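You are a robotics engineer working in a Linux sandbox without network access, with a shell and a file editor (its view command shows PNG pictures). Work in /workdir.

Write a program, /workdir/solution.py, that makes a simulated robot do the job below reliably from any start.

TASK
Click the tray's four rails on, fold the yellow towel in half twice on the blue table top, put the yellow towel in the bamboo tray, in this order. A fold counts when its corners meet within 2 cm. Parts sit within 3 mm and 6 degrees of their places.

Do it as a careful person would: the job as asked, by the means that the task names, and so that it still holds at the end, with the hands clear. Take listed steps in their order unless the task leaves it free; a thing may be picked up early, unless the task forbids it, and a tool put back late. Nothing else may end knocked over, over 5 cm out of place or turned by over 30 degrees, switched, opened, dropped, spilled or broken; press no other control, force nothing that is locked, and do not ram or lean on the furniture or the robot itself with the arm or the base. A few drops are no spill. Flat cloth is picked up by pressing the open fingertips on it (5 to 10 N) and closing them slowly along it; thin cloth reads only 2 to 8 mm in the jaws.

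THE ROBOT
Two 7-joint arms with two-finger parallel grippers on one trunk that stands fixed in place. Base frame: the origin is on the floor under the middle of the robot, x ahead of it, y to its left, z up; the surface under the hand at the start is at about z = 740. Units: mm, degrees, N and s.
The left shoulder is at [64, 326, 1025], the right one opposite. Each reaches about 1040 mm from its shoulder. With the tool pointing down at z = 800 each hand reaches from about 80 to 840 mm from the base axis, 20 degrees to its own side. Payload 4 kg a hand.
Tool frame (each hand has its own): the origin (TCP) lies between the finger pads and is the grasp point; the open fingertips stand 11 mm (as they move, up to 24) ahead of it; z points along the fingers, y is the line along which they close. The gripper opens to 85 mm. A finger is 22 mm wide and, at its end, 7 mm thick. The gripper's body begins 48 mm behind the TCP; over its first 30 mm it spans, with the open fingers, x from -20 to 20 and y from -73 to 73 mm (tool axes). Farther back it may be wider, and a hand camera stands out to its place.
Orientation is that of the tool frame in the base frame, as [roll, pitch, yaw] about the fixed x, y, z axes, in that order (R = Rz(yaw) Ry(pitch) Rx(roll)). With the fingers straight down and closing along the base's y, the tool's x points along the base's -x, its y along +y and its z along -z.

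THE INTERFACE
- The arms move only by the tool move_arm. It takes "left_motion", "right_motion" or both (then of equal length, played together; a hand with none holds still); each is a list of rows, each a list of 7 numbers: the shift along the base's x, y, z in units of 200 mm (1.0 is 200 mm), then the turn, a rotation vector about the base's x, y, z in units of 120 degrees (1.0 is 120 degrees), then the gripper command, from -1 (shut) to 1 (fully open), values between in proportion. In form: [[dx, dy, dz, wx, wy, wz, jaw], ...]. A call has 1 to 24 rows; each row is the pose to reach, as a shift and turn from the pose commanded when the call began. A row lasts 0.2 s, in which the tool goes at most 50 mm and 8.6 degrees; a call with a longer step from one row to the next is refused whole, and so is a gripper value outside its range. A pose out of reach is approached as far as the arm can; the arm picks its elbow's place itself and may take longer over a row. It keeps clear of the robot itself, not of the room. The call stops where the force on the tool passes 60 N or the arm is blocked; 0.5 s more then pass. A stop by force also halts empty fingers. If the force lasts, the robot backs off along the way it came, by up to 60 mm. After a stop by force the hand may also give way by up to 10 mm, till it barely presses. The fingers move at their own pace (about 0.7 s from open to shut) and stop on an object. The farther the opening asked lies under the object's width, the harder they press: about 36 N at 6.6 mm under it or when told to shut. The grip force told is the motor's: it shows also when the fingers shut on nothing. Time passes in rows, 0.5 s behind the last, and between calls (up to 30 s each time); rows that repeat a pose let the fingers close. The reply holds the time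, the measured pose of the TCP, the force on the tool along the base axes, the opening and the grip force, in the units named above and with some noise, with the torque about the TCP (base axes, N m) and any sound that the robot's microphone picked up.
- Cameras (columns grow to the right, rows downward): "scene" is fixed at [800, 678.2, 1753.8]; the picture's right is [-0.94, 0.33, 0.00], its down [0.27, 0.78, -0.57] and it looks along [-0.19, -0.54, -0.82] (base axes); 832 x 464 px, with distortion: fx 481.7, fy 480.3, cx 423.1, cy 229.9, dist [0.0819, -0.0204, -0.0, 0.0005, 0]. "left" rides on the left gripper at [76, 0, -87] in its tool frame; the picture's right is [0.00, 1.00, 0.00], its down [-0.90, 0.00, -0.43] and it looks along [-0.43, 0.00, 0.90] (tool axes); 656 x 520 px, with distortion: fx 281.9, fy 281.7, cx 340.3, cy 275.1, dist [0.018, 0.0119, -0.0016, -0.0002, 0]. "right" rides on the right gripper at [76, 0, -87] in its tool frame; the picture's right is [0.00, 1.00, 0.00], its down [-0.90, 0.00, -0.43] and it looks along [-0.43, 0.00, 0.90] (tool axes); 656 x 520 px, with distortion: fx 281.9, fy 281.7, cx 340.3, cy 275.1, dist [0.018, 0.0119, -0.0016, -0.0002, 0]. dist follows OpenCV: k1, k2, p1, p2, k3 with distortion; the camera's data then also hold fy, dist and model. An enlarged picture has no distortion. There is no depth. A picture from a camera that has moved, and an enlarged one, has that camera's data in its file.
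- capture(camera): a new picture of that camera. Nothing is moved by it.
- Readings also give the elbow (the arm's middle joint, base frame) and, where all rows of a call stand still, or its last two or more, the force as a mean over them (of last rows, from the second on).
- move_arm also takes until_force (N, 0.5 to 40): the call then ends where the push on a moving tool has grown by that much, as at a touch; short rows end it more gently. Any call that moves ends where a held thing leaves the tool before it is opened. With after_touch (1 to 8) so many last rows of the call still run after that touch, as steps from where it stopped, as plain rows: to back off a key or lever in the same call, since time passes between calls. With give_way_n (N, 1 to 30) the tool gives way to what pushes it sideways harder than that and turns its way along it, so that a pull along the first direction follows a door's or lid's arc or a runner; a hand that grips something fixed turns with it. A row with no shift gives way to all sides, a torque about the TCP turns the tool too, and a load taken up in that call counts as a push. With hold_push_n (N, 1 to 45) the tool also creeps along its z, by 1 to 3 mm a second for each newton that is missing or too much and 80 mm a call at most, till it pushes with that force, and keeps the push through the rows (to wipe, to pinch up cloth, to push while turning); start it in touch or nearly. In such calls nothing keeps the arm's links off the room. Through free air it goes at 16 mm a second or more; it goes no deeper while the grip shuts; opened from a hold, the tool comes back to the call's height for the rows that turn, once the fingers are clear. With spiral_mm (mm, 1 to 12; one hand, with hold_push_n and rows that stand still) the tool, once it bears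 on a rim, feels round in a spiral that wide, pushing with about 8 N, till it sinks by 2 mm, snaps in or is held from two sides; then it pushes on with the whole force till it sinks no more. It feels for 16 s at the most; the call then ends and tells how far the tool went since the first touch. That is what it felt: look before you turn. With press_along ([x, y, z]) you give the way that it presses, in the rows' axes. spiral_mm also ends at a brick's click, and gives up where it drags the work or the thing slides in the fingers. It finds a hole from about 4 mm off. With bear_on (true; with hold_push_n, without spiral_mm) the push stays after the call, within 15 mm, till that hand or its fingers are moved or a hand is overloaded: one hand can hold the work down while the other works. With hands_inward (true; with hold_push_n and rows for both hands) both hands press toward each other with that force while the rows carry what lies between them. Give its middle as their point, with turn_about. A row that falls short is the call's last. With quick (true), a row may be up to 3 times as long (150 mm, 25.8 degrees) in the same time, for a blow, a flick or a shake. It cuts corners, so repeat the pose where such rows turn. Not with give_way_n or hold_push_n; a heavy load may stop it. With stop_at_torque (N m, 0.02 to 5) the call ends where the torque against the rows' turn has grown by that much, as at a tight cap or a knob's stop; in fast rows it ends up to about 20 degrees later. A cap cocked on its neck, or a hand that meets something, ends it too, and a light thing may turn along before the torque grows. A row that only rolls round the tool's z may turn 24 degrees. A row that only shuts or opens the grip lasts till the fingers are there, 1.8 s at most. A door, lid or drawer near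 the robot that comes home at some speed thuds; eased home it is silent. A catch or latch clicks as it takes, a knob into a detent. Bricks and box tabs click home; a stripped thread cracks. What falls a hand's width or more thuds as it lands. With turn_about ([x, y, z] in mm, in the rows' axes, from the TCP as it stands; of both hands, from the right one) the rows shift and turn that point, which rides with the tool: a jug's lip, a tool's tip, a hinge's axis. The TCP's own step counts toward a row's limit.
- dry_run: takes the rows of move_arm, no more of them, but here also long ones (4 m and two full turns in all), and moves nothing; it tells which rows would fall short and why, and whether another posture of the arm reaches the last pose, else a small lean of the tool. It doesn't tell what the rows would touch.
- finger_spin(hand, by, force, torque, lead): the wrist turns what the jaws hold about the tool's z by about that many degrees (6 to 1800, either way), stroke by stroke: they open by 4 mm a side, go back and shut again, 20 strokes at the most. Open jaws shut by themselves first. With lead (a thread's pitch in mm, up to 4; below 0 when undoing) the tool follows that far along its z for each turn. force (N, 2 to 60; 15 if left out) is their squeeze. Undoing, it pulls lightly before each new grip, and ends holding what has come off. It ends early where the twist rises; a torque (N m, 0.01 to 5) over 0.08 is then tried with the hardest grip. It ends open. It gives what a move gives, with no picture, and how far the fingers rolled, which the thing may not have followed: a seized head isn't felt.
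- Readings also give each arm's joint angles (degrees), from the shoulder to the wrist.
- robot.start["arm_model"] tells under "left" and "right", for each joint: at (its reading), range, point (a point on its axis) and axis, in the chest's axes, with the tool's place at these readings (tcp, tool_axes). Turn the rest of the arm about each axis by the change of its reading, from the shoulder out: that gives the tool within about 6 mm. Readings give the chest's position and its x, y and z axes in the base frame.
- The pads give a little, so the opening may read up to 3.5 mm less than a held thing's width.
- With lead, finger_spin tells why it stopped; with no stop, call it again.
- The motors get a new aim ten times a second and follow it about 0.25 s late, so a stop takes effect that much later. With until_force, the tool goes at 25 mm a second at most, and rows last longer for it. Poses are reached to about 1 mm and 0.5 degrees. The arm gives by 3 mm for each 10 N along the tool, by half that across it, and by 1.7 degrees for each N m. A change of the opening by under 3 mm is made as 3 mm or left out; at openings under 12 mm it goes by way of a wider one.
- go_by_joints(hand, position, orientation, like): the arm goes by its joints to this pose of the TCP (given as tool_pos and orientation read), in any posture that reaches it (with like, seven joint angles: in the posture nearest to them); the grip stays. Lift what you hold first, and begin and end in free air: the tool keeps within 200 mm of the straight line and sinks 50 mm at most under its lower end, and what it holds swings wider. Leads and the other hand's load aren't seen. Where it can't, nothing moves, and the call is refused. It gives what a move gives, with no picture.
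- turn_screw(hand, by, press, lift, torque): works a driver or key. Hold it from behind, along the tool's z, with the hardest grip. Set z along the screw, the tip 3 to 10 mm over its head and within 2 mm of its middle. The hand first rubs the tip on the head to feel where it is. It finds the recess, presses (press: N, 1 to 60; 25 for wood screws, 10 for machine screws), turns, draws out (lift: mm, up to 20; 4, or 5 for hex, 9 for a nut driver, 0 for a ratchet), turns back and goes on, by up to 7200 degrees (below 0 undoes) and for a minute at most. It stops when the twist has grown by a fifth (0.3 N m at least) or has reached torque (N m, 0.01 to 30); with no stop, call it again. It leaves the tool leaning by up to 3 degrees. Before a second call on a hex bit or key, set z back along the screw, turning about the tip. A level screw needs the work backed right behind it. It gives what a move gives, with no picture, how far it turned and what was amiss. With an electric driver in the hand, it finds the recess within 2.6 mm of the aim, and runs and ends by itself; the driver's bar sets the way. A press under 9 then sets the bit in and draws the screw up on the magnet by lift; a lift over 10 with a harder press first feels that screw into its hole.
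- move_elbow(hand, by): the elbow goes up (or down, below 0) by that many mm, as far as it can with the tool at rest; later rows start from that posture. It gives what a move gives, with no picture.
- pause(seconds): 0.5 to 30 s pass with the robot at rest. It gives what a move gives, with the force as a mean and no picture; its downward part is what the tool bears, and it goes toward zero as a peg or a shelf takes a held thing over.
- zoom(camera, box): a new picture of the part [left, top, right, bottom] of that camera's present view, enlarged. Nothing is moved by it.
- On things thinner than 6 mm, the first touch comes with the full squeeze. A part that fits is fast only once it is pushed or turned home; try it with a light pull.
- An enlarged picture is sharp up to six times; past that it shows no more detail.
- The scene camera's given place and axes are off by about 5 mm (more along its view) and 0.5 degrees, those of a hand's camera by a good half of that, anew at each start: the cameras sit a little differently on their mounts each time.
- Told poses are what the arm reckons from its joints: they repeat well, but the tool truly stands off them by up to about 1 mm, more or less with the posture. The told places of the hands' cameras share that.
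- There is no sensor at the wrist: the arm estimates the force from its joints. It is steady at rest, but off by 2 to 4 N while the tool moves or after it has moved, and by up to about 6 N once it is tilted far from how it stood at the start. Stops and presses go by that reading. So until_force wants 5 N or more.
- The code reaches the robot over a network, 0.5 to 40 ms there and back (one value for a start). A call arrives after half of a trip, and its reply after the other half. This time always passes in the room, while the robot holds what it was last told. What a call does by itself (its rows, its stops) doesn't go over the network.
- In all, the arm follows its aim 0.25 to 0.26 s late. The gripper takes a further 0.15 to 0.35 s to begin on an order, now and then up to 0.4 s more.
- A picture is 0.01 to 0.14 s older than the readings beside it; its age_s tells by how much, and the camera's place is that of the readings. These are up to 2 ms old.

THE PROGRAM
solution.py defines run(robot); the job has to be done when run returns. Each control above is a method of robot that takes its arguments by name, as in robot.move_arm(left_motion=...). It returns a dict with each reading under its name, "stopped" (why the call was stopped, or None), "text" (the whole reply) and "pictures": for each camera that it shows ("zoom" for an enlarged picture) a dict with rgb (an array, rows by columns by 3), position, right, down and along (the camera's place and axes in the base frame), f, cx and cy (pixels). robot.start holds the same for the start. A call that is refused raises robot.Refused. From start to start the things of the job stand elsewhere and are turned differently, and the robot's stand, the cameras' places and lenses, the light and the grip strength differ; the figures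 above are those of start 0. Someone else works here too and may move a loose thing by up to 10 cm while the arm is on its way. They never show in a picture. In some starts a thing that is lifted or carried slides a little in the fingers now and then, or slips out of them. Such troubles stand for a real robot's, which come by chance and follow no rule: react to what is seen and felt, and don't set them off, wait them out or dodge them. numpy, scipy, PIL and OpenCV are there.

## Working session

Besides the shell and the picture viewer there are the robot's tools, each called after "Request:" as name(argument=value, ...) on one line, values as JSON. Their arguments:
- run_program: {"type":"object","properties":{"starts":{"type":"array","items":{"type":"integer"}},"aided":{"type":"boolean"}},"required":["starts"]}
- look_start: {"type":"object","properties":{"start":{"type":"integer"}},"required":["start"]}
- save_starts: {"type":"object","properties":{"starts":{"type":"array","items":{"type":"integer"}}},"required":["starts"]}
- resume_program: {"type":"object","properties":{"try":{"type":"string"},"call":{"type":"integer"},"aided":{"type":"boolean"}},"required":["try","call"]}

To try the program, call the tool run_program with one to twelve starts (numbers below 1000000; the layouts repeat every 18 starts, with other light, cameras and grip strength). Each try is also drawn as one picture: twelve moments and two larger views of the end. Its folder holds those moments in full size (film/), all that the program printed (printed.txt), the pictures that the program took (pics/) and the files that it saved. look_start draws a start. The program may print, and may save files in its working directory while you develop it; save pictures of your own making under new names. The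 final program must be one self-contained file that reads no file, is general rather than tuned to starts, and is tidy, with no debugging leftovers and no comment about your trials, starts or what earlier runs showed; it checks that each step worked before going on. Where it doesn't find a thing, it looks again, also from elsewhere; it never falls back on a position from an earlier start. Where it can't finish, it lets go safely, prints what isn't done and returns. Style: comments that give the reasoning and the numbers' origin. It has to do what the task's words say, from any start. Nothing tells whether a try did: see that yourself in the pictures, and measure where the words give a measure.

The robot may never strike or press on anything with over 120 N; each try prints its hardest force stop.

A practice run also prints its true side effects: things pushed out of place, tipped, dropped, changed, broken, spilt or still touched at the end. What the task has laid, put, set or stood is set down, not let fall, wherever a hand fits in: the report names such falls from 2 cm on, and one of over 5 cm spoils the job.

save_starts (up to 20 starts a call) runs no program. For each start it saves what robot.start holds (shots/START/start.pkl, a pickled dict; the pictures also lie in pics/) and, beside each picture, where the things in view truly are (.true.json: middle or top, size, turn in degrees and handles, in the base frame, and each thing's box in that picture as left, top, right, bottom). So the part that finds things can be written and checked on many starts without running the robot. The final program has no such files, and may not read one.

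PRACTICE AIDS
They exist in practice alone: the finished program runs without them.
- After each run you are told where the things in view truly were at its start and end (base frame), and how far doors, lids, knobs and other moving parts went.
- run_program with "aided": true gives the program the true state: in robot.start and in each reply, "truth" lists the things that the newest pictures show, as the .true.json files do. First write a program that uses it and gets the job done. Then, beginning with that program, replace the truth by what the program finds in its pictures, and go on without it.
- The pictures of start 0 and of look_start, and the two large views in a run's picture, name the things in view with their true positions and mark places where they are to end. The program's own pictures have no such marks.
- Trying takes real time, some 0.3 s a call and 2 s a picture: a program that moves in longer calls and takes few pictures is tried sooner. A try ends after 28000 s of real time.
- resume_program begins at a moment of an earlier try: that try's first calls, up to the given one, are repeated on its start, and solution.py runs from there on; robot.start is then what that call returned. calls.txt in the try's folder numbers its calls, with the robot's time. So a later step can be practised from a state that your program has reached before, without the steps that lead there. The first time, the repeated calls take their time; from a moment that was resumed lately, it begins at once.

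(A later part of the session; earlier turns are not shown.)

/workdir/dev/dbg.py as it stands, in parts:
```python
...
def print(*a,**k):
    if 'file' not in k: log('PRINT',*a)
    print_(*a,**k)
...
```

```bash
cd /workdir/dev; cat x5.py m3.py cx.py xq.py dbg.py x7.py x8.py; cat v.sh s.sh sum.sh q.sh
```

```text
def towel_stage(A):
    C,S=spread(A); log('SPREAD',S.lengths,S.faults,S.skew)
    fold(A,C,S,(600,80),-40,30)
    C=see_towel(A,360); S=C.shape(-40); log('FOLD1',S.lengths,S.faults,S.skew)
    fold(A,C,S,(630,150),-20,38)
    C=see_towel(A,300); S=C.shape(-20); log('FOLD2',S.lengths,S.faults,S.skew)
    locate_tray(A)
    if A.tray_home is None: A.tray_home=A.tray.copy()
    drag_tray(A,np.array([max(near_x(A)+100,480),-190,A.tray[2]+wrap(90-A.tray[2],180)]))
    C=see_towel(A,300)
    stow(A,C)
    C=see_towel(A,300); S=C.shape(0); log('STOWED',S.lengths,S.faults,S.corners.mean(0),A.tray)
    drag_tray(A,A.tray_home); tc('END')
_carry=carry
def carry(b,st,step=22.):
    _carry(b,st,step); rel(b,'  carried')
_pinch=pinch
def pinch(b,*a):
    _pinch(b,*a); rel(b,'  pinched')
def run(robot):
    A = Bench(robot)
    try:
        survey(A)
        click_rails_on(A)
        log('RAILS DONE'); keep(A)
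        towel_stage(A)
    except Exception as e:
        log('FAILED',_tb.format_exc()[-400:])


def boot(robot,state=None,n='',hl=0,hr=0):
    A=Bench(robot)
    if state:
        d=_pickle.load(open(f'/workdir/runs/{state}/state{n}.pkl','rb')); q=d.pop('q'); vars(A).update(d)
        hl,hr=q['left'][3],q['right'][3]
    for h,hd in zip(HANDS,(hl,hr)):
        A.q[h][3]=hd+wrap(A.q[h][3]-hd); A.q[h][6]=A.width(h) if A.width(h)>14 else 0
    return A
def keep(A):
    for f in('state.pkl',f'state{_N[0]}.pkl'): _pickle.dump({k:v for k,v in vars(A).items() if k not in('robot','reply','overview')},open(f,'wb'))
def tc(tag=''):
    t=truth('towel')
    if not t: log(tag,'towel unseen'); return None
    t=t[0]; c=np.array(t['own_corners']); D=np.linalg.norm(c[:,None]-c,axis=2).round().astype(int)
    log(tag,str(c.astype(int).tolist()).replace(', ',','),[D[0,1],D[1,2],D[2,3],D[3,0],D[0,2],D[1,3]],t['lies_open'],int(t['top_z']))
    return c
def tw(A,tag='',cam='scene'):
    A.robot.capture(camera=cam); return tc(tag)
def W(A,tag): log('  ',tag,'w',A.width('left'),A.width('right'),'tips',tip_of(A.q['left']),tip_of(A.q['right']))
def draw(C,size=330):
    v=C.view; L=grid(C.middle,180,(size*.8,size),742,1.4); im=np.clip(v.sample(L,np.exp(v.log)-12),0,255).astype(np.uint8).copy()
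    px=lambda p:tuple(int(x) for x in ((L[0,0,:2]-p)/1.4)[::-1])
    for k in np.flatnonzero(C.pointed): cv2.putText(im,f'{C.pointed[k]:.1f}',px(C.outline[k]),0,.4,(255,255,255),1)
    for t in truth('towel'):
        for i,c in enumerate(t['own_corners']): cv2.circle(im,px(np.array(c[:2])),3,(255,0,0),1)
    if C.shape(0).faults.max()<30: cv2.polylines(im,[np.array([px(p) for p in C.shape(0).corners])],True,(0,255,255),1)
    cv2.putText(im,f'{C.area:.2f}',(4,34),0,.45,(255,255,255),1)
    cv2.imwrite(f'c{_N[0]:03d}.png',im[...,::-1])
_see=see_towel
def see_towel(A,*a):
    C=_see(A,*a); draw(C); keep(A); tc(f'see {C.area:.2f}'); return C
trace('unroll',after=lambda r,b,c,s,k:['side',k,s.faults,s.lengths])
trace('press_down',after=lambda r,b,c,p:[tip_of(b.q[h])[:2] for h in p])
_fmt0=_fmt
def _fmt(x): return '' if isinstance(x,Cloth) else _fmt0(x)
def popq():
    L=open('/workdir/dev/queue').read().split('\n'); open('/workdir/dev/queue','w').write('\n'.join(L[1:])); log('VARIANT',L[0]); return eval('dict('+L[0]+')')
def rel(A,tag,pic=0,frame=None):
    mid=(tip_of(A.q['left'])+tip_of(A.q['right']))/2; e=unit((A.q['left']-A.q['right'])[:2])
    if frame: mid,e=frame
    if pic: zoom(A,(mid+at(mid,740))/2,pic)
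    else: A.robot.capture(camera='scene')
    t=truth('towel')[0]; c=np.array(t['own_corners']); D=np.linalg.norm(c[:,None]-c,axis=2).round().astype(int)
    r=np.column_stack([(c[:,:2]-mid[:2])@e,(c[:,:2]-mid[:2])@-across(e),c[:,2]-740]).round().astype(int)
    log(tag,str(r.tolist()).replace(', ',','),[D[0,1],D[1,2],D[2,3],D[3,0],D[0,2],D[1,3]],'w',A.width('left'),A.width('right'),'z',round(mid[2]-740),int(t['top_z']-740))
    return mid,e


# ---- development only
import time as _time, pickle as _pickle, json as _json, functools as _ft, traceback as _tb
_LOG = open('log.txt', 'w'); _B=[None]; _N=[0]; _TRUTH=[[]]
def log(*a):
    with np.printoptions(precision=1, suppress=True, linewidth=250, floatmode='maxprec'):
        t=_B[0].reply['time_s'] if _B[0] is not None and hasattr(_B[0],'reply') else 0
        print(f'[{_N[0]} {t:.0f}s]',*[_fmt(x) for x in a], file=_LOG, flush=True)
def _fmt(x):
    if isinstance(x,(float,np.floating)): return f'{x:.2f}' if abs(x)<10 else f'{x:.1f}'
    if isinstance(x,(tuple,list)): return '('+' '.join(str(_fmt(y)) for y in x)+')'
    if isinstance(x,np.ndarray) and x.size>24: return f'<{x.shape}>'
    if isinstance(x,(View,Bench)): return ''
    return x
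print_=print
def print(*a,**k):
    if 'file' not in k: log('PRINT',*a)
    print_(*a,**k)
def truth(name,r=None):
    return [t for t in (_TRUTH[0] if r is None else r.get('truth', [])) if name in t['name'] and 'centre' in t]
class _Robot:
    def __init__(s,r): s.r=r; s.start=r.start; s.Refused=r.Refused
    def __getattr__(s,n):
        f=getattr(s.r,n)
        def g(**k):
            _N[0]+=1; r=f(**k)
            if n in('capture','zoom'): _TRUTH[0]=r.get('truth',[])
            elif n!='dry_run':
                st=r.get('stopped')
                print_(_N[0],n,round(r['time_s']),*[np.round(r[h+k]).astype(int).tolist() for h in HANDS for k in('_tool_pos','_joint angles','_elbow')],file=_J,flush=True)
                if n=='go_by_joints' and _N[0]>2: log('  reset',k['hand'])
                if (st and 'as much as was asked' not in st) or r.get('heard'): log('  STOP' if st else '  heard',(st or '').replace('; the commanded pose is now the measured one','')[:200],r.get('heard'))
                if 'out of reach' in r['text']: log('  REACH',[l for l in r['text'].split('\n') if 'out of reach' in l or 'joint angles' in l],_B[0].q)
            return r
        return g
_init=Bench.__init__
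def _i(self,robot): _B[0]=self; _init(self,_Robot(robot))
Bench.__init__=_i
def trace(*names,after=None):
    for n in names:
        def mk(n,f):
            def g(*a,**k):
                if after is None: log('>',n,*a[1:])
                r=f(*a,**k)
                if after is not None: log('<',n,r,*after(r,*a))
                return r
            return g
        globals()[n]=mk(n,globals()[n])
def brief(A,h,tag=''):
    log('  ',tag,h,A.q[h],'w',A.width(h),'F',np.array(A.reply[h+'_ft_force']))
def joints(A): log('    joints',np.round(A.reply['left_joint angles']),np.round(A.reply['right_joint angles']))
def _near(name,p):
    T=truth(name)
    if not T: return None
    t=min(T,key=lambda t:dist(t['centre'][:2],p[:2])); return (np.array(t['centre']),t['yaw'],t['tilt'])
trace('move_rail','hand_over','seat_rail','drag_tray','set_down')
trace('measure_rail',after=lambda r,b,h,g:[h,'true',r and _near('rail',r.middle)])
trace('calibrate_on_tray',after=lambda r,b:[b.tray,b.mount['right'],'table',b.table])
trace('rail_in_hand',after=lambda r,v,q,l:['true',(lambda t:t and ((t[0][:2]-q[:2])@way(q[3]),(t[0][:2]-q[:2])@across(way(q[3])),q[2]-t[0][2],t[2]))(_near('rail',q)),'tray',_B[0].tray,_near('bamboo',q)])
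trace('check_rails',after=lambda r,b:[b.filled])
_J=open('joints.txt','w')
def zoom(bench,point,mm=120):
    p=bench.robot.capture(camera='scene')['pictures']['scene']
    R=np.array([p['right'],p['down'],p['along']]); c=R@(np.array(point,float)-p['position'])
    u,v=p['cx']+p['f']*c[0]/c[2],p['cy']+p['f']*c[1]/c[2]; r=mm*p['f']/c[2]
    return bench.robot.zoom(camera='scene',box=[int(u-r),int(v-r*.7),int(u+r),int(v+r*.7)])
def xfold(A,C,crease,extent,span=85,place=(610,150),direction=-20,clear=25,inset=25,push=7,up=20,sw=20,lay=15,pics=0,lean=32,n=5,**k):
    middle, heading = between(*crease)
    gap, hang = dist(*crease) - 2*inset, (extent - span) / 2
    if direction is None: direction=heading-90
    ahead=way(direction)
    press_down(A, C, abreast(middle, heading, gap, TABLE_Z + 12, opening=span))
    A.move(**{h: [changed(A.q[h], opening=w) for w in np.linspace(span - 4, 0, int(span / n))] for h in HANDS}, rest=2, hold_push_n=push); rel(A,'pinched',pics)
    room = np.abs(ahead) * extent / 4 + np.abs(across(ahead)) * dist(*crease) / 2
    A.towel = np.array([max(place[0], near_x(A) + room[0] - 10), free_y(A, 2 * room[1], place[1])])
    end = A.towel + ahead * (extent / 4 - hang + 10)
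    top = TABLE_Z + hang + clear
    mv=lambda st,step: A.move(**{h: [s[h] for s in st] for h in HANDS}, step=step)
    mv([abreast(middle,heading,gap,TABLE_Z+hang*.6)],up); rel(A,'half',pics)
    mv([abreast(middle,heading,gap,top)],up); rel(A,'up',pics)
    if k.get('stop'): return
    mv(swing_round((middle, heading, top), (end + ahead * (hang + 35), direction + 90, top), gap), sw); rel(A,'swung',pics)
    mv([abreast(end + ahead * s, direction + 90, gap, TABLE_Z + z, ahead * l) for s, z, l in ((0.4 * hang + 20, 0.4 * hang + 5, 18), (0, 12, lean))], lay); F=rel(A,'laid',pics)
    A.move(**{h: changed(A.q[h], opening=22) for h in HANDS})
    A.move(**{h: [changed(A.q[h], shift=at(-50 * ahead, z), lean=ahead * l) for z, l in ((28, 25), (130, 0))] for h in HANDS}, step=18)
    let_go(A); rel(A,'free',pics,F)
def run(robot):
  try:
    P=popq(); A=boot(robot,P['s'],P['c'])
    C=Cloth(A,A.look('right')); S=C.shape(-40)
    xfold(A,C,(S.side_middle(0),S.side_middle(2)),S.size[1],**P)
  except Exception: log('FAILED',_tb.format_exc())
def comb(A,C,S,k,depth=70,far=120):
    a,b=S.side(k); inward=unit(S.side_middle(k+2)-S.side_middle(k))
    mid,hd=between(a+depth*inward,b+depth*inward); gap=dist(a,b)-90
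    P=lambda s,z:{h:reaching(h,at(mid+s*inward+SIDE[h]*way(hd)*gap/2,z),hd-90,opening=0) for h in HANDS}
    press_down(A,C,P(0,748))
    A.move(**P(far,tip_of(A.q['left'])[2]),step=12,hold_push_n=7,press_along=DOWN)
    A.move(**{h:changed(A.q[h],shift=(0,0,100)) for h in HANDS})
    A.move(**{h:changed(A.q[h],opening=85) for h in HANDS})
def run(robot):
  try:
    A=boot(robot,'044_start42',199)
    C=Cloth(A,A.look('right')); S=C.shape(0); log(S.corners,S.kept,S.size)
    zoom(A,(570,-40,745),190)
    comb(A,C,S,3)
    C=see_towel(A); zoom(A,(570,40,745),190)
    for i in range(2):
        draw_out(A,C,TOWEL[::-1]); C=see_towel(A)
    zoom(A,(570,-40,745),190)
  except Exception: log('FAILED',_tb.format_exc())
#!/bin/sh
# v.sh RUN [cols] [width] [pattern]: log, and montage of the drawn maps and of the pictures that match
cd /workdir; R=$(ls -d runs/$1* | head -1); grep -v KEPT $R/log.txt | cut -c1-200; grep KEPT $R/log.txt | tail -1; tail -1 $R/calls.txt | cut -c1-60
python3 dev/mont.py pics/m.png ${2:-3} ${3:-472} $(ls $R/c[0-9]*.png) $(ls $R/pics/*.png | grep -v /000_ | grep "${4:-zoom}")
#!/bin/sh
# s.sh RUN FROM [starts]: the log of each start from the line that matches FROM
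cd /workdir; R=$1; P=$2; shift; shift
for d in $(if [ $# = 0 ]; then ls -d runs/${R}_*; else for s in "$@"; do echo runs/${R}_start$s; done; fi); do echo "== $d"; sed -n "/$P/,\$p" $d/log.txt | grep -v "reset\|press_down\|< carry\|drag_tray\|^$" | cut -c1-170; done
#!/bin/sh
# sum.sh RUN: the towel stage in short
cd /workdir; for d in runs/$1_*; do echo "== $d $(sed -n '/RAILS DONE/,/SPREAD/p' $d/log.txt | grep -o 'see [01]\.[0-9]*\|side [0-9]\|Trying again.*' | sed 's/see //; s/Trying again, because/!/' | cut -c1-40 | tr '\n' ' ')"; grep -A12 "FAILED" $d/log.txt | tail -2; sed -n '/SPREAD/,$p' $d/log.txt | grep "see\|FOLD\|SPREAD\|STOWED\|PRINT\|STOP" | sed 's/^\[[0-9]* [0-9]*s\] //; s/\[\[.*\]\]//; s/\. / /g; s/\.[0-9]\([] ]\)/\1/g' | tr '\n' '|' | sed 's/  */ /g'; echo; done
#!/bin/sh
# q.sh FROM [grep]: logs of all runs from that number on
cd /workdir; for d in runs/*; do n=$(basename $d | cut -c1-3); [ $n -ge $1 ] && { echo "== $d"; grep -v "reset\|press_down\|^$" $d/log.txt | grep "${2:-.}" | sed 's/^\[[0-9]* [0-9]*s\] //' | cut -c1-200; }; done; date
```

```bash
cd /workdir/dev; cat railwork.py; cat ex.py
```

```text
# ---------------------------------------------------------------- handling the tray

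BAR_AHEAD = 12.0        # an upright rail's bar is held this far ahead of the TCP: the pads cover it
SEATED_Z = RIM_Z + BAR_HEIGHT[UPRIGHT] + BAR_AHEAD      # the TCP's height on a rail that is home
CARRY_Z = 865.0         # clear of the crumpled towel, which stands 70 high


def update_tray(bench, *views):
    """Measure the tray afresh, and search round its old place if someone has moved it.
    Its sides keep their numbers."""
    tray, _ = fit_tray(views, bench.tray, bench.filled)
    if tray is None:
        rough = search_tray(views[0], bench.tray[:2], 160)
        if rough is None:
            return False
        rough[2] = bench.tray[2] + wrap(rough[2] - bench.tray[2], 180)
        tray, _ = fit_tray(views, rough, bench.filled)
    if tray is not None:
        bench.tray = tray
    return tray is not None


def locate_tray(bench):
    """Look for the tray where it was, then over the whole top. Returns the picture that showed it."""
    for shift in (None, (-50, -280), (60, -330), (-60, -60), (-120, -400)):
        if shift:
            rough = search_tray(bench.look_at("right", bench.table + shift, 540), bench.table + shift, 330)
            if rough is None:
                continue
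            if bench.tray is not None:
                rough[2] = bench.tray[2] + wrap(rough[2] - bench.tray[2], 180)
            bench.tray = rough
        if bench.tray is not None:
            view = bench.look_at("right", bench.tray[:2], 430)
            if update_tray(bench, view):
                return view
    raise Stuck("the tray was not found")


def calibrate_on_tray(bench):
    """The pins take a rail only within 1.5 mm, and the camera's told place is off by 3. Seen from
    three headings the tray must stay put, which gives the camera's true place."""
    for _ in range(3):
        locate_tray(bench)
        bearing = outward("right", bench.tray)
        views = [bench.look_at("right", bench.tray[:2], 300, bearing + turn) for turn in (120, 0, -120)]
        tray, mount = fit_tray(views, bench.tray, bench.filled, np.zeros(6))
        if tray is not None:
            bench.tray, bench.mount["right"] = tray, mount
            return
    raise Stuck("the tray could not be measured")


def drag_tray(bench, goal):
    """Slide the tray to that pose by the middle of one side, and see where it came to stand."""
    for _ in range(3):
        start = bench.tray.copy()
        if dist(start[:2], goal[:2]) < 12 and abs(goal[2] - start[2]) < 5:
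            return
        stages = [start + (goal - start) * t for t in np.linspace(0, 1, 7)]
        # The side that stays nearest the shoulder is the surest to be in reach all the way.
        k = min(range(4), key=lambda k: max(dist(slot(t, k)[0], (420, -326)) for t in stages))
        z = SEATED_Z - 2 if k in bench.filled else FLOOR_Z + TIP + 4
        middle, out, _ = slot(stages[3], k)
        heading = heading_near("right", middle, angle(across(out)), 180) - stages[3][2]
        path = [pose(at(slot(t, k)[0], z), heading + t[2], opening=0) for t in stages]
        bench.move(right=changed(path[0], at(path[0], CARRY_Z), opening=40))
        if not take_hold(bench, "right", changed(path[0], opening=40)):
            locate_tray(bench)
            continue
        try:
            bench.move(right=path[1:], step=12, turn=4)
        finally:
            bench.grip("right", 40)
            bench.lift("right", CARRY_Z)
        locate_tray(bench)
    if dist(bench.tray[:2], goal[:2]) > 25 or abs(goal[2] - bench.tray[2]) > 12:
        raise Mishap("the tray did not follow the hand")


def take_hold(bench, hand, q):
    """Come down on a rail or the tray's rim, feeling for the last stretch, and shut the jaws on it."""
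    bench.move(**{hand: changed(q, shift=-30 * axes(q)[:, 2])})
    # The fingertips may meet the tray's floor or the table a little early, but nothing higher.
    if not bench.move(**{hand: q}, step=5, until_force=12) or bench.q[hand][2] < q[2] + 11:
        bench.grip(hand, 0)
        if holds_bar(bench, hand):
            return True
        bench.grip(hand, q[6])
    bench.lift(hand, CARRY_Z)
    return False


def holds_bar(bench, hand):
    return bench.q[hand][6] < 5 and 10 < bench.width(hand) < 22     # 13 to 15, or 19 over its edges


# ---------------------------------------------------------------- clicking the rails on

def can_reach(hand, xy):
    return in_reach(hand, pose(at(xy, CARRY_Z), 0))


def rail_ends(rail):
    return rail.middle[:2] + np.outer([1, -1], way(rail.heading)) * rail.length / 2


def hand_for(rail):
    """Only the right hand reaches the tray, and it needs the rail upright; the left can turn one over to it."""
    return "right" if rail.roll == UPRIGHT else "left"


def measure_rail(bench, hand, rough):
    """Look at a rail from the side and from above. That tells how it lies and, after a fall, how high."""
    heading = heading_near(hand, rough.middle, rough.heading, 180)
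    side = across(way(heading))
    side *= np.sign(side @ ([480, 100 * SIDE[hand]] - rough.middle[:2]))
    views = [bench.look_at(hand, rough.middle[:2] + s * side, 320, heading) for s in (180, 0)][::-1]
    close = find_rails(views[0], bench, rough.middle[:2], 60, 1)
    if not close:
        return None
    rail = close[0][0]
    round_it = grid(rail.middle, rail.heading, (rail.length / 2 + 15, 32), TABLE_Z, 8.0)[:, [0, -1]]
    alone = ((views[0].sample(round_it, views[0].red) < 0.15) | (bench.inside(round_it) < 12)).mean() > 0.95
    rail = fit_rail([(v, rail_evidence(v, bench)) for v in views], rail, TABLE_Z if alone else TABLE_Z + 70)
    if alone and hand == "left":        # it lies on the top, so a wrong height is the camera's error
        error = (TABLE_Z - foot_of(rail)) / views[0].R[2, 2]
        bench.mount[hand][2] += error
        rail = rail._replace(middle=rail.middle + error * views[0].R[2])
    if alone or foot_of(rail) < TABLE_Z + 6:
        rail = rail._replace(middle=at(rail.middle, TABLE_Z + BAR_HEIGHT[rail.roll]), pitch=0.0)
    return rail


def loose_rails(bench, skip):
    """Rough places of loose rails: those in the overview, then those that show from elsewhere."""
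    def ranked(views):
        found = [f for v in views for f in find_rails(v, bench, v.place[:2] - [60, 0], 450, 4 - len(bench.filled))]
        # One that fell on the tray is in the way. Lying ones come next: they leave room to move the others.
        found.sort(key=lambda f: (f[1] < 0.3, dist(f[0].middle[:2], bench.tray[:2]) > 190,
                                  f[0].roll != LYING, f[0].middle[1]))
        return [rail for rail, _ in found]

    first = ranked(bench.overview)
    yield from first[skip:] + first[:skip]
    for hand, shift in (("left", (90, 200)), ("right", (90, -200)), ("left", (-170, 50)), ("right", (-120, -380))):
        yield from ranked([bench.look_at(hand, bench.table + shift, 480)])


def spot_rail(bench, skip):
    """A loose rail and the hand that is to take it, which has measured it."""
    for rough in loose_rails(bench, skip):
        hand = hand_for(rough)
        if not can_reach(hand, rough.middle):
            hand = min(HANDS, key=lambda h: dist(rough.middle, SHOULDER[h]))
        rail = measure_rail(bench, hand, rough)
        if rail and hand_for(rail) != hand and can_reach(OTHER[hand], rail.middle):
            hand = OTHER[hand]
            rail = measure_rail(bench, hand, rail)
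        if rail:
            return hand, rail
    raise Mishap("no loose rail was found")


def pick_rail(bench, hand, rail, along, lean=(0.0, 0.0)):
    """Take the rail that far from its middle along its heading and lift it. Returns the grasp."""
    point = rail.middle + along * axis_of(rail)
    lean = lean + np.clip(rail.pitch, -25, 25) * way(rail.heading)
    q = reaching(hand, point, heading_near(hand, rail.middle, rail.heading, 180), lean, 34)
    # A rail that lies flat is taken with the fingertips 2 mm over the table.
    q[:3] = point - axes(q)[:, 2] * (BAR_AHEAD if rail.roll == UPRIGHT else TIP + 2 - BAR_HEIGHT[rail.roll])
    bench.move(**{hand: changed(q, shift=-90 * axes(q)[:, 2])})
    if not take_hold(bench, hand, q):
        raise Mishap("the jaws missed the rail")
    q = bench.q[hand].copy()
    bench.lift(hand, CARRY_Z)
    return q


def free_place(bench, hand):
    """Middle and heading for a rail on the open top, where both hands reach it."""
    cell = 5.0
    level = grid((520, 0), 0, (300, 450), TABLE_Z, cell)
    votes = sum(v.sample(level, 2.0 * v.blue - v.seen) for v in bench.overview)
    room = ndimage.distance_transform_edt((votes > 0) & (bench.inside(level) > 20)) * cell
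    spots = np.array([p for p in level[::3, ::3, :2].reshape(-1, 2)
                      if p[0] > 330 and all(dist(p, SHOULDER[h][:2]) < 670 for h in HANDS)])
    places = []
    for heading in range(0, 180, 15):
        line = spots[:, None] + np.linspace(-LONG / 2, LONG / 2, 15)[:, None] * way(heading)
        clear = ndimage.map_coordinates(room, np.moveaxis(line - level[0, 0, :2], 2, 0) / cell, order=1).min(1)
        # 55 mm all round is room enough; beyond that the shorter way is better.
        merit = np.minimum(clear, 55) - 0.01 * np.linalg.norm(spots - bench.q[hand][:2], axis=1)
        places.append((merit.max(), heading, spots[merit.argmax()]))
    _, heading, spot = max(places)
    return spot, heading_near(hand, spot, heading, 180)


def set_down(bench, hand, along=0.0):
    """Put the held rail, whose middle lies that far toward the camera, on a free part of the top."""
    spot, heading = free_place(bench, hand)
    q = pose(at(spot - along * way(heading), CARRY_Z), heading, opening=0)
    bench.lift(hand, CARRY_Z)
    bench.move(**{hand: q})
    bench.move(**{hand: changed(q, at(q, 800))})
    bench.move(**{hand: changed(q, at(q, 752))}, step=5, until_force=6)
    bench.grip(hand, 36)
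    bench.lift(hand, CARRY_Z)


def move_rail(bench, hand, rail, shift):
    """Move a rail into the open: from the top's edge, from on top of something, or toward the other hand.
    shift moves the grasp along it."""
    ends = rail_ends(rail)
    inner = 1.0 if bench.inside(ends[0]) > bench.inside(ends[1]) else -1.0
    along = np.clip(shift + inner * (rail.length / 2 - 60) * (bench.inside(ends).min() < 12),
                    35 - rail.length / 2, rail.length / 2 - 35)     # between the posts
    point, side = rail.middle[:2] + along * way(rail.heading), across(way(rail.heading))
    # Things stand 6 cm beyond the edge, and the knuckles are as wide: the hand leans away from them.
    side *= np.sign(bench.inside(point - side) - bench.inside(point + side))
    grasp = pick_rail(bench, hand, rail, along, 15 * side * (bench.inside(point) < 30))
    set_down(bench, hand, -along * way(rail.heading) @ way(grasp[3]))


def hand_over(bench, rail):
    """The left hand takes the rail and passes it to the right one. Each leans 45 degrees toward the
    other, so the rail comes a quarter turn nearer to upright."""
    grasp = pick_rail(bench, "left", rail, -30.0)      # between the middle and a short rail's post
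    place = np.array([max(bench.table[0] - 120, 480.0), bench.table[1] + 30, CARRY_Z + 15])
    turned = abs(wrap(grasp[3] - rail.heading)) > 90
    giver = pose(place, -180.0 * turned, (0, -45), 0)
    giver[:3] += [-30, 0, 0] - axes(giver)[:, 2] * (grasp[2] - rail.middle[2])
    taker = pose(place, 0, (0, 45), 40)
    taker[:3] += [12, 0, 0] - axes(taker)[:, 2] * BAR_AHEAD
    ready = changed(taker, shift=-90 * axes(taker)[:, 2])
    bench.move(left=giver, right=ready)
    bench.move(right=taker, step=25)
    bench.grip("right", 0)
    if not holds_bar(bench, "right"):
        bench.grip("right", 40)
        bench.move(right=ready)
        raise Mishap("the right hand missed the rail")
    bench.grip("left", 40)
    bench.move(left=changed(bench.q["left"], shift=-90 * axes(giver)[:, 2]))


def rail_in_hand(view, q, length):
    """How far toward the camera the held rail's middle lies from the TCP, from where its end shows."""
    evidence = (2 * rail_coloured(view) - 1) * view.seen
    shifts = np.arange(-40.0, 106.0 - length / 2, 0.25)     # the picture ends 107 ahead of the TCP
    rails = [Rail(q[:3] + at(s * way(q[3]), -BAR_AHEAD), q[3], length, UPRIGHT) for s in shifts]
    merits = [(evidence[window] * cover).sum() for window, cover in (rail_mask(view, r) for r in rails)]
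    k = int(np.argmax(ndimage.gaussian_filter1d(merits, 2.0)))
    if not 4 < k < len(shifts) - 4 or rail_score(view, evidence, rails[k])[1] < -0.1:
        raise Mishap("the rail does not sit right in the hand")
    return shifts[k] + 1.2      # its rounded end makes it look that much shorter


def seat_rail(bench, length):
    """Press the rail that the right hand holds onto the pins of a free side, until it clicks."""
    sides = [k for k in range(4) if k not in bench.filled and slot(bench.tray, k)[2] == length]
    if not sides:
        raise Mishap("the rail's length was misjudged")
    k = max(sides, key=lambda k: dist(slot(bench.tray, k)[0], SHOULDER["right"][:2]))
    for attempt in range(4):
        middle, out, _ = slot(bench.tray, k)
        heading = heading_near("right", middle, angle(across(out)), 180)
        # The whole tray only fits in the picture crosswise. From the last pose, the held rail's end
        # shows against the tray's light floor.
        looks = [(heading, 30, 1000)]
        if length == LONG:
            looks = [(heading_near("right", middle, heading + 90, 180), 30, 1000), (heading, 100, 970)]
        views, before = [], bench.tray
        for turn, back, z in looks:
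            bench.move(right=pose(at(before[:2] - back * way(turn), z), turn, opening=0), left=aside("left"))
            views.append(bench.look("right"))
        if not update_tray(bench, *views):
            raise Mishap("the tray is not where it was")
        if dist(before[:2], bench.tray[:2]) > 25:
            continue
        shift = rail_in_hand(views[-1], bench.q["right"], length)
        middle, out, _ = slot(bench.tray, k)
        heading += wrap(angle(across(out)) - heading, 180)
        # The posts meet the pins' tips 10 mm above home.
        home = pose(at(middle - shift * way(heading), SEATED_Z), heading, opening=0)
        bench.move(right=[changed(home, shift=(0, 0, z)) for z in (60, 28)])
        clicks = bench.clicks
        if bench.move(right=changed(home, shift=(0, 0, -12)), step=3, until_force=8):
            feel = {"spiral_mm": 3} if attempt else {}
            bench.move(right=bench.q["right"], rest=8, hold_push_n=30 + 3 * attempt, **feel)
        if bench.clicks > clicks:
            bench.filled.add(k)
            bench.grip("right", 40)
            bench.lift("right", CARRY_Z)
            return
        bench.lift("right", CARRY_Z)
    raise Mishap("the rail did not click home")


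def empty_hands(bench):
    """After a mishap, a rail that a hand still holds goes back on the table."""
    for hand in sorted(HANDS, key=lambda h: holds_bar(bench, h)):
        if holds_bar(bench, hand):
            bench.move(**{OTHER[hand]: aside(OTHER[hand])})
            set_down(bench, hand)
        elif bench.q[hand][6] < 5 or bench.q[hand][2] < CARRY_Z - 5:
            bench.grip(hand, 40)
            bench.lift(hand, CARRY_Z + 40)


def check_rails(bench):
    """Strike off each side whose rail does not show in its place."""
    view = locate_tray(bench)
    evidence = (2 * rail_coloured(view) - 1) * view.seen
    bench.filled = {k for k in bench.filled if rail_score(view, evidence, seated_rail(bench.tray, k))[1] > 0.45}


def bring_tray_in_reach(bench):
    sides = [slot(bench.tray, k)[0] for k in range(4) if k not in bench.filled]
    beyond = max(dist(m, SHOULDER["right"][:2]) for m in sides) - 690
    if beyond > 0:
        if bench.tray_home is None:
            bench.tray_home = bench.tray.copy()
        drag_tray(bench, bench.tray - [*(beyond + 25) * way(outward("right", bench.tray)), 0])
    return beyond > 0


def click_rails_on(bench):
    calibrate_on_tray(bench)
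    mishaps = 0     # in a row; what fails again is tried with another grasp, then with another rail
    for _ in range(32):
        try:
            empty_hands(bench)
            if len(bench.filled) == 4:
                check_rails(bench)
            if len(bench.filled) == 4:
                return
            if not update_tray(bench, bench.look_over()[1]):
                locate_tray(bench)
            if bring_tray_in_reach(bench):
                continue
            hand, rail = spot_rail(bench, mishaps // 5)
            if (mishaps > 1 or hand != hand_for(rail) or foot_of(rail) > TABLE_Z + 1
                    or bench.inside(rail_ends(rail)).min() < 12):
                move_rail(bench, hand, rail, (0, 0, 35, -35, 0)[mishaps % 5])
            elif hand == "left":
                hand_over(bench, rail)
            else:       # a little toward the camera, so that even a long rail's end is in the picture
                pick_rail(bench, hand, rail, 14 * way(heading_near(hand, rail.middle, rail.heading, 180) - rail.heading)[0])
            if holds_bar(bench, "right") and rail.roll != OVERTURNED:
                seat_rail(bench, rail.length)
            mishaps = 0
        except Mishap as mishap:
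            print("Trying again, because", mishap)
            mishaps += 1
    raise Stuck("not all rails went on")


def survey(bench):
    for hand in HANDS:
        bench.reset_posture(hand, viewing(hand, (560.0, 280.0 * SIDE[hand], TABLE_Z), 0, 560))
    bench.move(**{h: changed(bench.q[h], opening=85) for h in HANDS})
    bench.table = find_table([bench.look(hand) for hand in HANDS])
def pinch(A,h,xy,hd,span=50,top=775,push=7,n=10,strict=True):
    A.move(**{h:reaching(h,at(xy,top+80),hd,opening=span)})
    q=reaching(h,at(xy,top),hd,opening=span)
    A.move(**{h:q})
    A.move(**{h:changed(q,shift=(0,0,730-top))},step=5,until_force=6)
    A.move(**{h:[changed(A.q[h],opening=w) for w in np.linspace(span-3,0,n)]},rest=2,hold_push_n=push); brief(A,h,'shut')
    if A.width(h)<0.8 and strict: raise Stuck('pinch')
def top(A,robot,h,xy,z=1050):
    A.move(**{h:reaching(h,at(xy,z),0)}); return tw(robot,'top',h)
def both(A,mid,dirn,gap,z,hl,hr,lean=15,**k):
    d=way(dirn)
    return dict(left=reaching('left',at(np.array(mid)+d*gap/2,z),hl,-lean*d,0),right=reaching('right',at(np.array(mid)-d*gap/2,z),hr,lean*d,0))
def path(A,steps,**k):
    A.move(left=[s['left'] for s in steps],right=[s['right'] for s in steps],**k); brief(A,'left'); brief(A,'right')
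def zoom_at(robot,view,point,mm=120,cam='scene'):
    u,v=view.pixels(np.array(point,float)); r=mm*view.K[0,0]/dist(point,view.place)
    return robot.zoom(camera=cam,box=[int(u-r),int(v-r*.7),int(u+r),int(v+r*.7)])
def pinch2(A,G,H,span=50,top=765,push=7,n=10):
    hs=list(G)
    A.move(**{h:reaching(h,at(G[h],top+80),H[h],opening=span) for h in hs})
    q={h:reaching(h,at(G[h],top-10),H[h],opening=span) for h in hs}
    A.move(**q)
    for h in hs:
        A.move(**{h:changed(q[h],shift=(0,0,730-top))},step=5,until_force=6)
        A.move(**{h:[changed(A.q[h],opening=w) for w in np.linspace(span-3,0,n)]},rest=2,hold_push_n=push); brief(A,h,'shut')
def unpinch(A,h,span=50,push=5,n=10):
    A.move(**{h:changed(A.q[h],shift=(0,0,-25))},step=5,until_force=5); brief(A,h,'touch')
    A.move(**{h:[changed(A.q[h],opening=w) for w in np.linspace(4,span,n)]},rest=2,hold_push_n=push); brief(A,h,'opened')
    A.move(**{h:changed(A.q[h],shift=(0,0,60))})
def taut(A,N=5):
    d=unit(A.q['left'][:3]-A.q['right'][:3])
    A.move(left=changed(A.q['left'],shift=20*d),right=changed(A.q['right'],shift=-20*d),step=1.5,until_force=N); brief(A,'left','taut'); brief(A,'right','taut')
    return dist(tip_of(A.q['left']),tip_of(A.q['right']))
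def unpinch2(A,span=50,push=5,n=10):
    for h in HANDS: A.move(**{h:changed(A.q[h],shift=(0,0,-25))},step=5,until_force=5)
    A.move(**{h:[changed(A.q[h],opening=w) for w in np.linspace(4,span,n)] for h in HANDS},rest=2,hold_push_n=push); brief(A,'left','opened'); brief(A,'right','opened')
    A.move(**{h:changed(A.q[h],shift=(0,0,60)) for h in HANDS})
SPAN,INSET,ALONG=50,29,22
def pair(mid,dirn,gap,z,flip,opening=0):
    d=way(dirn); mid=np.array(mid,float)
    return dict(left=reaching('left',at(mid+d*gap/2,z),dirn+flip['left'],opening=opening),right=reaching('right',at(mid-d*gap/2,z),dirn+flip['right'],opening=opening))
def grab(A,L,R,n,flip,push=7):
    e=unit(L-R); mid=(L+R)/2+INSET*n; gap=dist(L,R)-2*ALONG
    P=lambda z:pair(mid,angle(e),gap,z,flip,SPAN)
    A.move(**P(850)); brief(A,'left'); brief(A,'right'); joints(A)
    A.move(**P(750))
    A.move(left=A.q['left'],right=A.q['right'],rest=6,hold_push_n=push); brief(A,'left','down'); brief(A,'right','down')
    A.move(**{h:[changed(A.q[h],opening=w) for w in np.linspace(SPAN-3,0,10)] for h in HANDS},rest=2,hold_push_n=push); brief(A,'left','shut'); brief(A,'right','shut')
    return mid,angle(e),gap
def iron(A,hands,out,push=6,span=64):
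    A.move(**{h:A.q[h] for h in hands},rest=8,hold_push_n=push)
    for h in hands: brief(A,h,'down')
    A.move(**{h:[changed(A.q[h],opening=w,shift=at(out,0)*(w-A.width(h))/2) for w in np.linspace(8,span,14)] for h in hands},rest=2,hold_push_n=push)
    for h in hands: brief(A,h,'opened')
    A.move(**{h:changed(A.q[h],shift=(0,0,70)) for h in hands})
def sfold(A,robot,held,free,D,xh,y,flip):
    c=tw(robot,'start'); L,R=c[held[0],:2].mean(0),c[held[1],:2].mean(0)
    if len(held)>2: R=held[2]
    n=across(unit(L-R))
    mid,dirn,gap=grab(A,L,R,n,flip); tw(robot,'pinched'); robot.capture(camera='left'); robot.capture(camera='right')
    s=INSET+SPAN/2; Lh=D-s
    P=lambda x,z:pair([x,y],90,gap,z,flip)
    path(A,[pair(mid+n*100,dirn,gap,900,flip),pair([540,y],(dirn+90)/2,gap,740+Lh,flip),P(560,780+Lh)],step=25); tw(robot,'hang')
    g=taut(A); log(gap,g); gap=g-2
    path(A,[P(xh,770+Lh)],step=20); tw(robot,'taut'); robot.capture(camera='left')
    Rr=D/2-s
    path(A,[P(xh,740+Lh),P(xh-D/2+5,745+Rr+12)],step=15); c=tw(robot,'half'); robot.capture(camera='left'); robot.capture(camera='right')
    B=c[free[0],:2].mean(0); log('B',B)
    xc=B[0]-D/2; y=B[1]-ALONG-gap/2
    path(A,[P(xc+Rr*np.cos(a),747+Rr*np.sin(a)) for a in np.radians([75,60,45,30,15,3])],step=15); tw(robot,'down'); robot.capture(camera='left')
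    iron(A,HANDS,np.array([1.,0]))
    A.move(right=pose([450,-280,1020],0))
    return top(A,robot,'left',[xh-D/4-20,y],950)
def gpinch(A,h,inner,out,span,pin=1.0,tilt=0,push=7,n=10,hd=None):
    """inner: where the inner finger's pad stands; out: toward the hem. tilt>0 lowers the outer finger."""
    inner=np.array(inner,float); out=np.array(out,float)
    hd=heading_near(h,inner,angle(across(out)),180) if hd is None else hd
    Q=lambda w,z: tip_pose(at(inner+out*(span/2-pin*(span-w)/2),z),hd,-tilt*out,w)
    A.move(**{h:Q(span,820)}); A.move(**{h:Q(span,748)})
    A.move(**{h:A.q[h]},rest=6,hold_push_n=push); z=tip_of(A.q[h])[2]
    A.move(**{h:[Q(w,z) for w in np.linspace(span-3,0,n)]},rest=3,hold_push_n=push); brief(A,h,'shut')
def cycle(A,robot,S,h,inner,out,span,tag,**k):
    log('==',tag); out=np.array(out,float)
    gpinch(A,h,inner,out,span,**k); tw(robot,'pinched',h)
    q=A.q[h].copy()
    A.move(**{h:changed(q,shift=(*(-25*out),70))},step=15); brief(A,h,'up'); tw(robot,'up'); zoom_at(robot,S,q[:3],110)
    A.move(**{h:changed(q,shift=(0,0,6))},step=15)
    iron(A,[h],out,span=span+14); tw(robot,'after',h)
def pair(mid,dirn,gap,z,flip=dict(left=0,right=0),opening=0,lean=(0,0)):
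    d=way(dirn); mid=np.array(mid,float); lean=np.array(lean,float)
    return dict(left=reaching('left',at(mid+d*gap/2,z),dirn+flip['left'],lean,opening),right=reaching('right',at(mid-d*gap/2,z),dirn+flip['right'],lean,opening))
def cgrab(A,L,R,span,push=7):
    mid=(L+R)/2; gap=dist(L,R); dirn=angle(L-R)
    P=lambda z:pair(mid,dirn,gap,z,opening=span)
    A.move(**P(860)); A.move(**P(750))
    A.move(left=A.q['left'],right=A.q['right'],rest=6,hold_push_n=push)
    A.move(**{h:[changed(A.q[h],opening=w) for w in np.linspace(span-4,0,int(span/5))] for h in HANDS},rest=2,hold_push_n=push); brief(A,'left','shut'); brief(A,'right','shut')
    return mid,dirn,gap
def cfold(A,robot,S,L,R,span,D,xh,y):
    mid,dirn,gap=cgrab(A,L,R,span); tw(robot,'pinched'); robot.capture(camera='left')
    Lh=D/2-span/2
    P=lambda x,z,lean=0:pair([x,y],90,gap,z,lean=(lean,0))
    path(A,[pair(mid,dirn,gap,770+Lh)],step=20); tw(robot,'hang')
    path(A,[P(xh+15,760+Lh)],step=20); tw(robot,'hang2'); robot.capture(camera='left')
    path(A,[P(xh-Lh*.6,740+Lh*.4,20),P(xh-Lh-15,752,35)],step=15); tw(robot,'down'); robot.capture(camera='left')
    A.move(**{h:changed(A.q[h],opening=20) for h in HANDS})
    A.move(**{h:changed(A.q[h],shift=(-50,0,30)) for h in HANDS},step=15)
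    A.move(**{h:changed(A.q[h],shift=(0,0,100)) for h in HANDS})
    A.move(right=pose([450,-280,1020],0))
    return top(A,robot,'left',[xh-D/4-20,y],950)
```

```bash
cd /workdir; ls runs | tail -40 | tr '\n' ' '; ls shots | head -30 | tr '\n' ' '; python3 - <<'E'
import json,glob
f=sorted(glob.glob('shots/*/pics/*scene*.true.json'))[0]
d=json.load(open(f))
for t in (d if isinstance(d,list) else d.get('things',d)):
    if 'towel' in t['name'] or 'tray' in t['name']: print(t)
E
cat runs/051_start64/printed.txt | tail -20; ls runs/051_start64
```

```text
034_start19 035_start19 036_start19 037_start19 038_start19 039_start19 040_start19 041_start19 042_start19 043_start0 044_start36 044_start38 044_start39 044_start40 044_start41 044_start42 044_start46 044_start47 044_start48 044_start50 044_start51 044_start52 045_start38 046_start38 047_start38 048_start38 049_start38 050_start42 051_start54 051_start56 051_start57 051_start58 051_start59 051_start61 051_start62 051_start64 051_start66 051_start68 051_start70 051_start71 0 1 10 11 12 13 14 15 16 17 2 3 4 5 6 7 8 9 {'name': 'bamboo tray', 'centre': [610.0, -247.0, 758.0], 'size': [226.0, 300.0, 36.0], 'yaw': 133.0, 'tilt': 0, 'foot_top_z': [740.0, 776.0], 'box': [311, 107, 437, 212]}
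{'name': 'long tray rail', 'centre': [459.0, 405.0, 747.0], 'size': [15.0, 210.0, 26.0], 'yaw': 127.0, 'tilt': 90, 'foot_top_z': [740.0, 755.0], 'box': [503, 312, 558, 399]}
{'name': 'long tray rail', 'centre': [460.0, 184.0, 747.0], 'size': [15.0, 210.0, 26.0], 'yaw': -9.0, 'tilt': 90, 'foot_top_z': [740.0, 755.0], 'box': [473, 231, 505, 309]}
{'name': 'short tray rail', 'centre': [704.0, 421.0, 747.0], 'size': [140.0, 15.0, 26.0], 'yaw': 152.0, 'tilt': 90, 'foot_top_z': [740.0, 755.0], 'box': [390, 388, 460, 413]}
{'name': 'short tray rail', 'centre': [584.0, 247.0, 747.0], 'size': [140.0, 15.0, 26.0], 'yaw': -49.0, 'tilt': 90, 'foot_top_z': [740.0, 755.0], 'box': [421, 288, 479, 326]}
{'name': 'yellow towel', 'centre': [619.0, 59.0, 760.0], 'corners': [[533.0, 140.0, 744.0], [592.0, -45.0, 763.0], [728.0, -18.0, 745.0], [679.0, 187.0, 741.0]], 'top_z': 809.0, 'own_corners': [[558.0, 159.0, 741.0], [555.0, 16.0, 741.0], [733.0, -3.0, 741.0], [679.0, 187.0, 741.0]], 'lies_open': 0.22, 'box': [357, 205, 454, 299]}
{'name': 'bamboo tray', 'top': [610.0, -247.0, 748.0], 'size': [198.0, 272.0], 'yaw': -47.0}
Trying again, because stopped in row 9 (right hand): the held thing left the tool
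Trying again, because stopped in row 12 (right hand): the held thing left the tool
Trying again, because the jaws missed the rail
c240.png
c250.png
c261.png
c270.png
c279.png
c288.png
c297.png
c306.png
c328.png
c348.png
c361.png
c379.png
calls.txt
film
film.png
joints.txt
log.txt
pics
printed.txt
solution.py
state.pkl
state238.pkl
state240.pkl
state250.pkl
state261.pkl
state270.pkl
state279.pkl
state288.pkl
state297.pkl
state306.pkl
state328.pkl
state348.pkl
state361.pkl
state379.pkl
```

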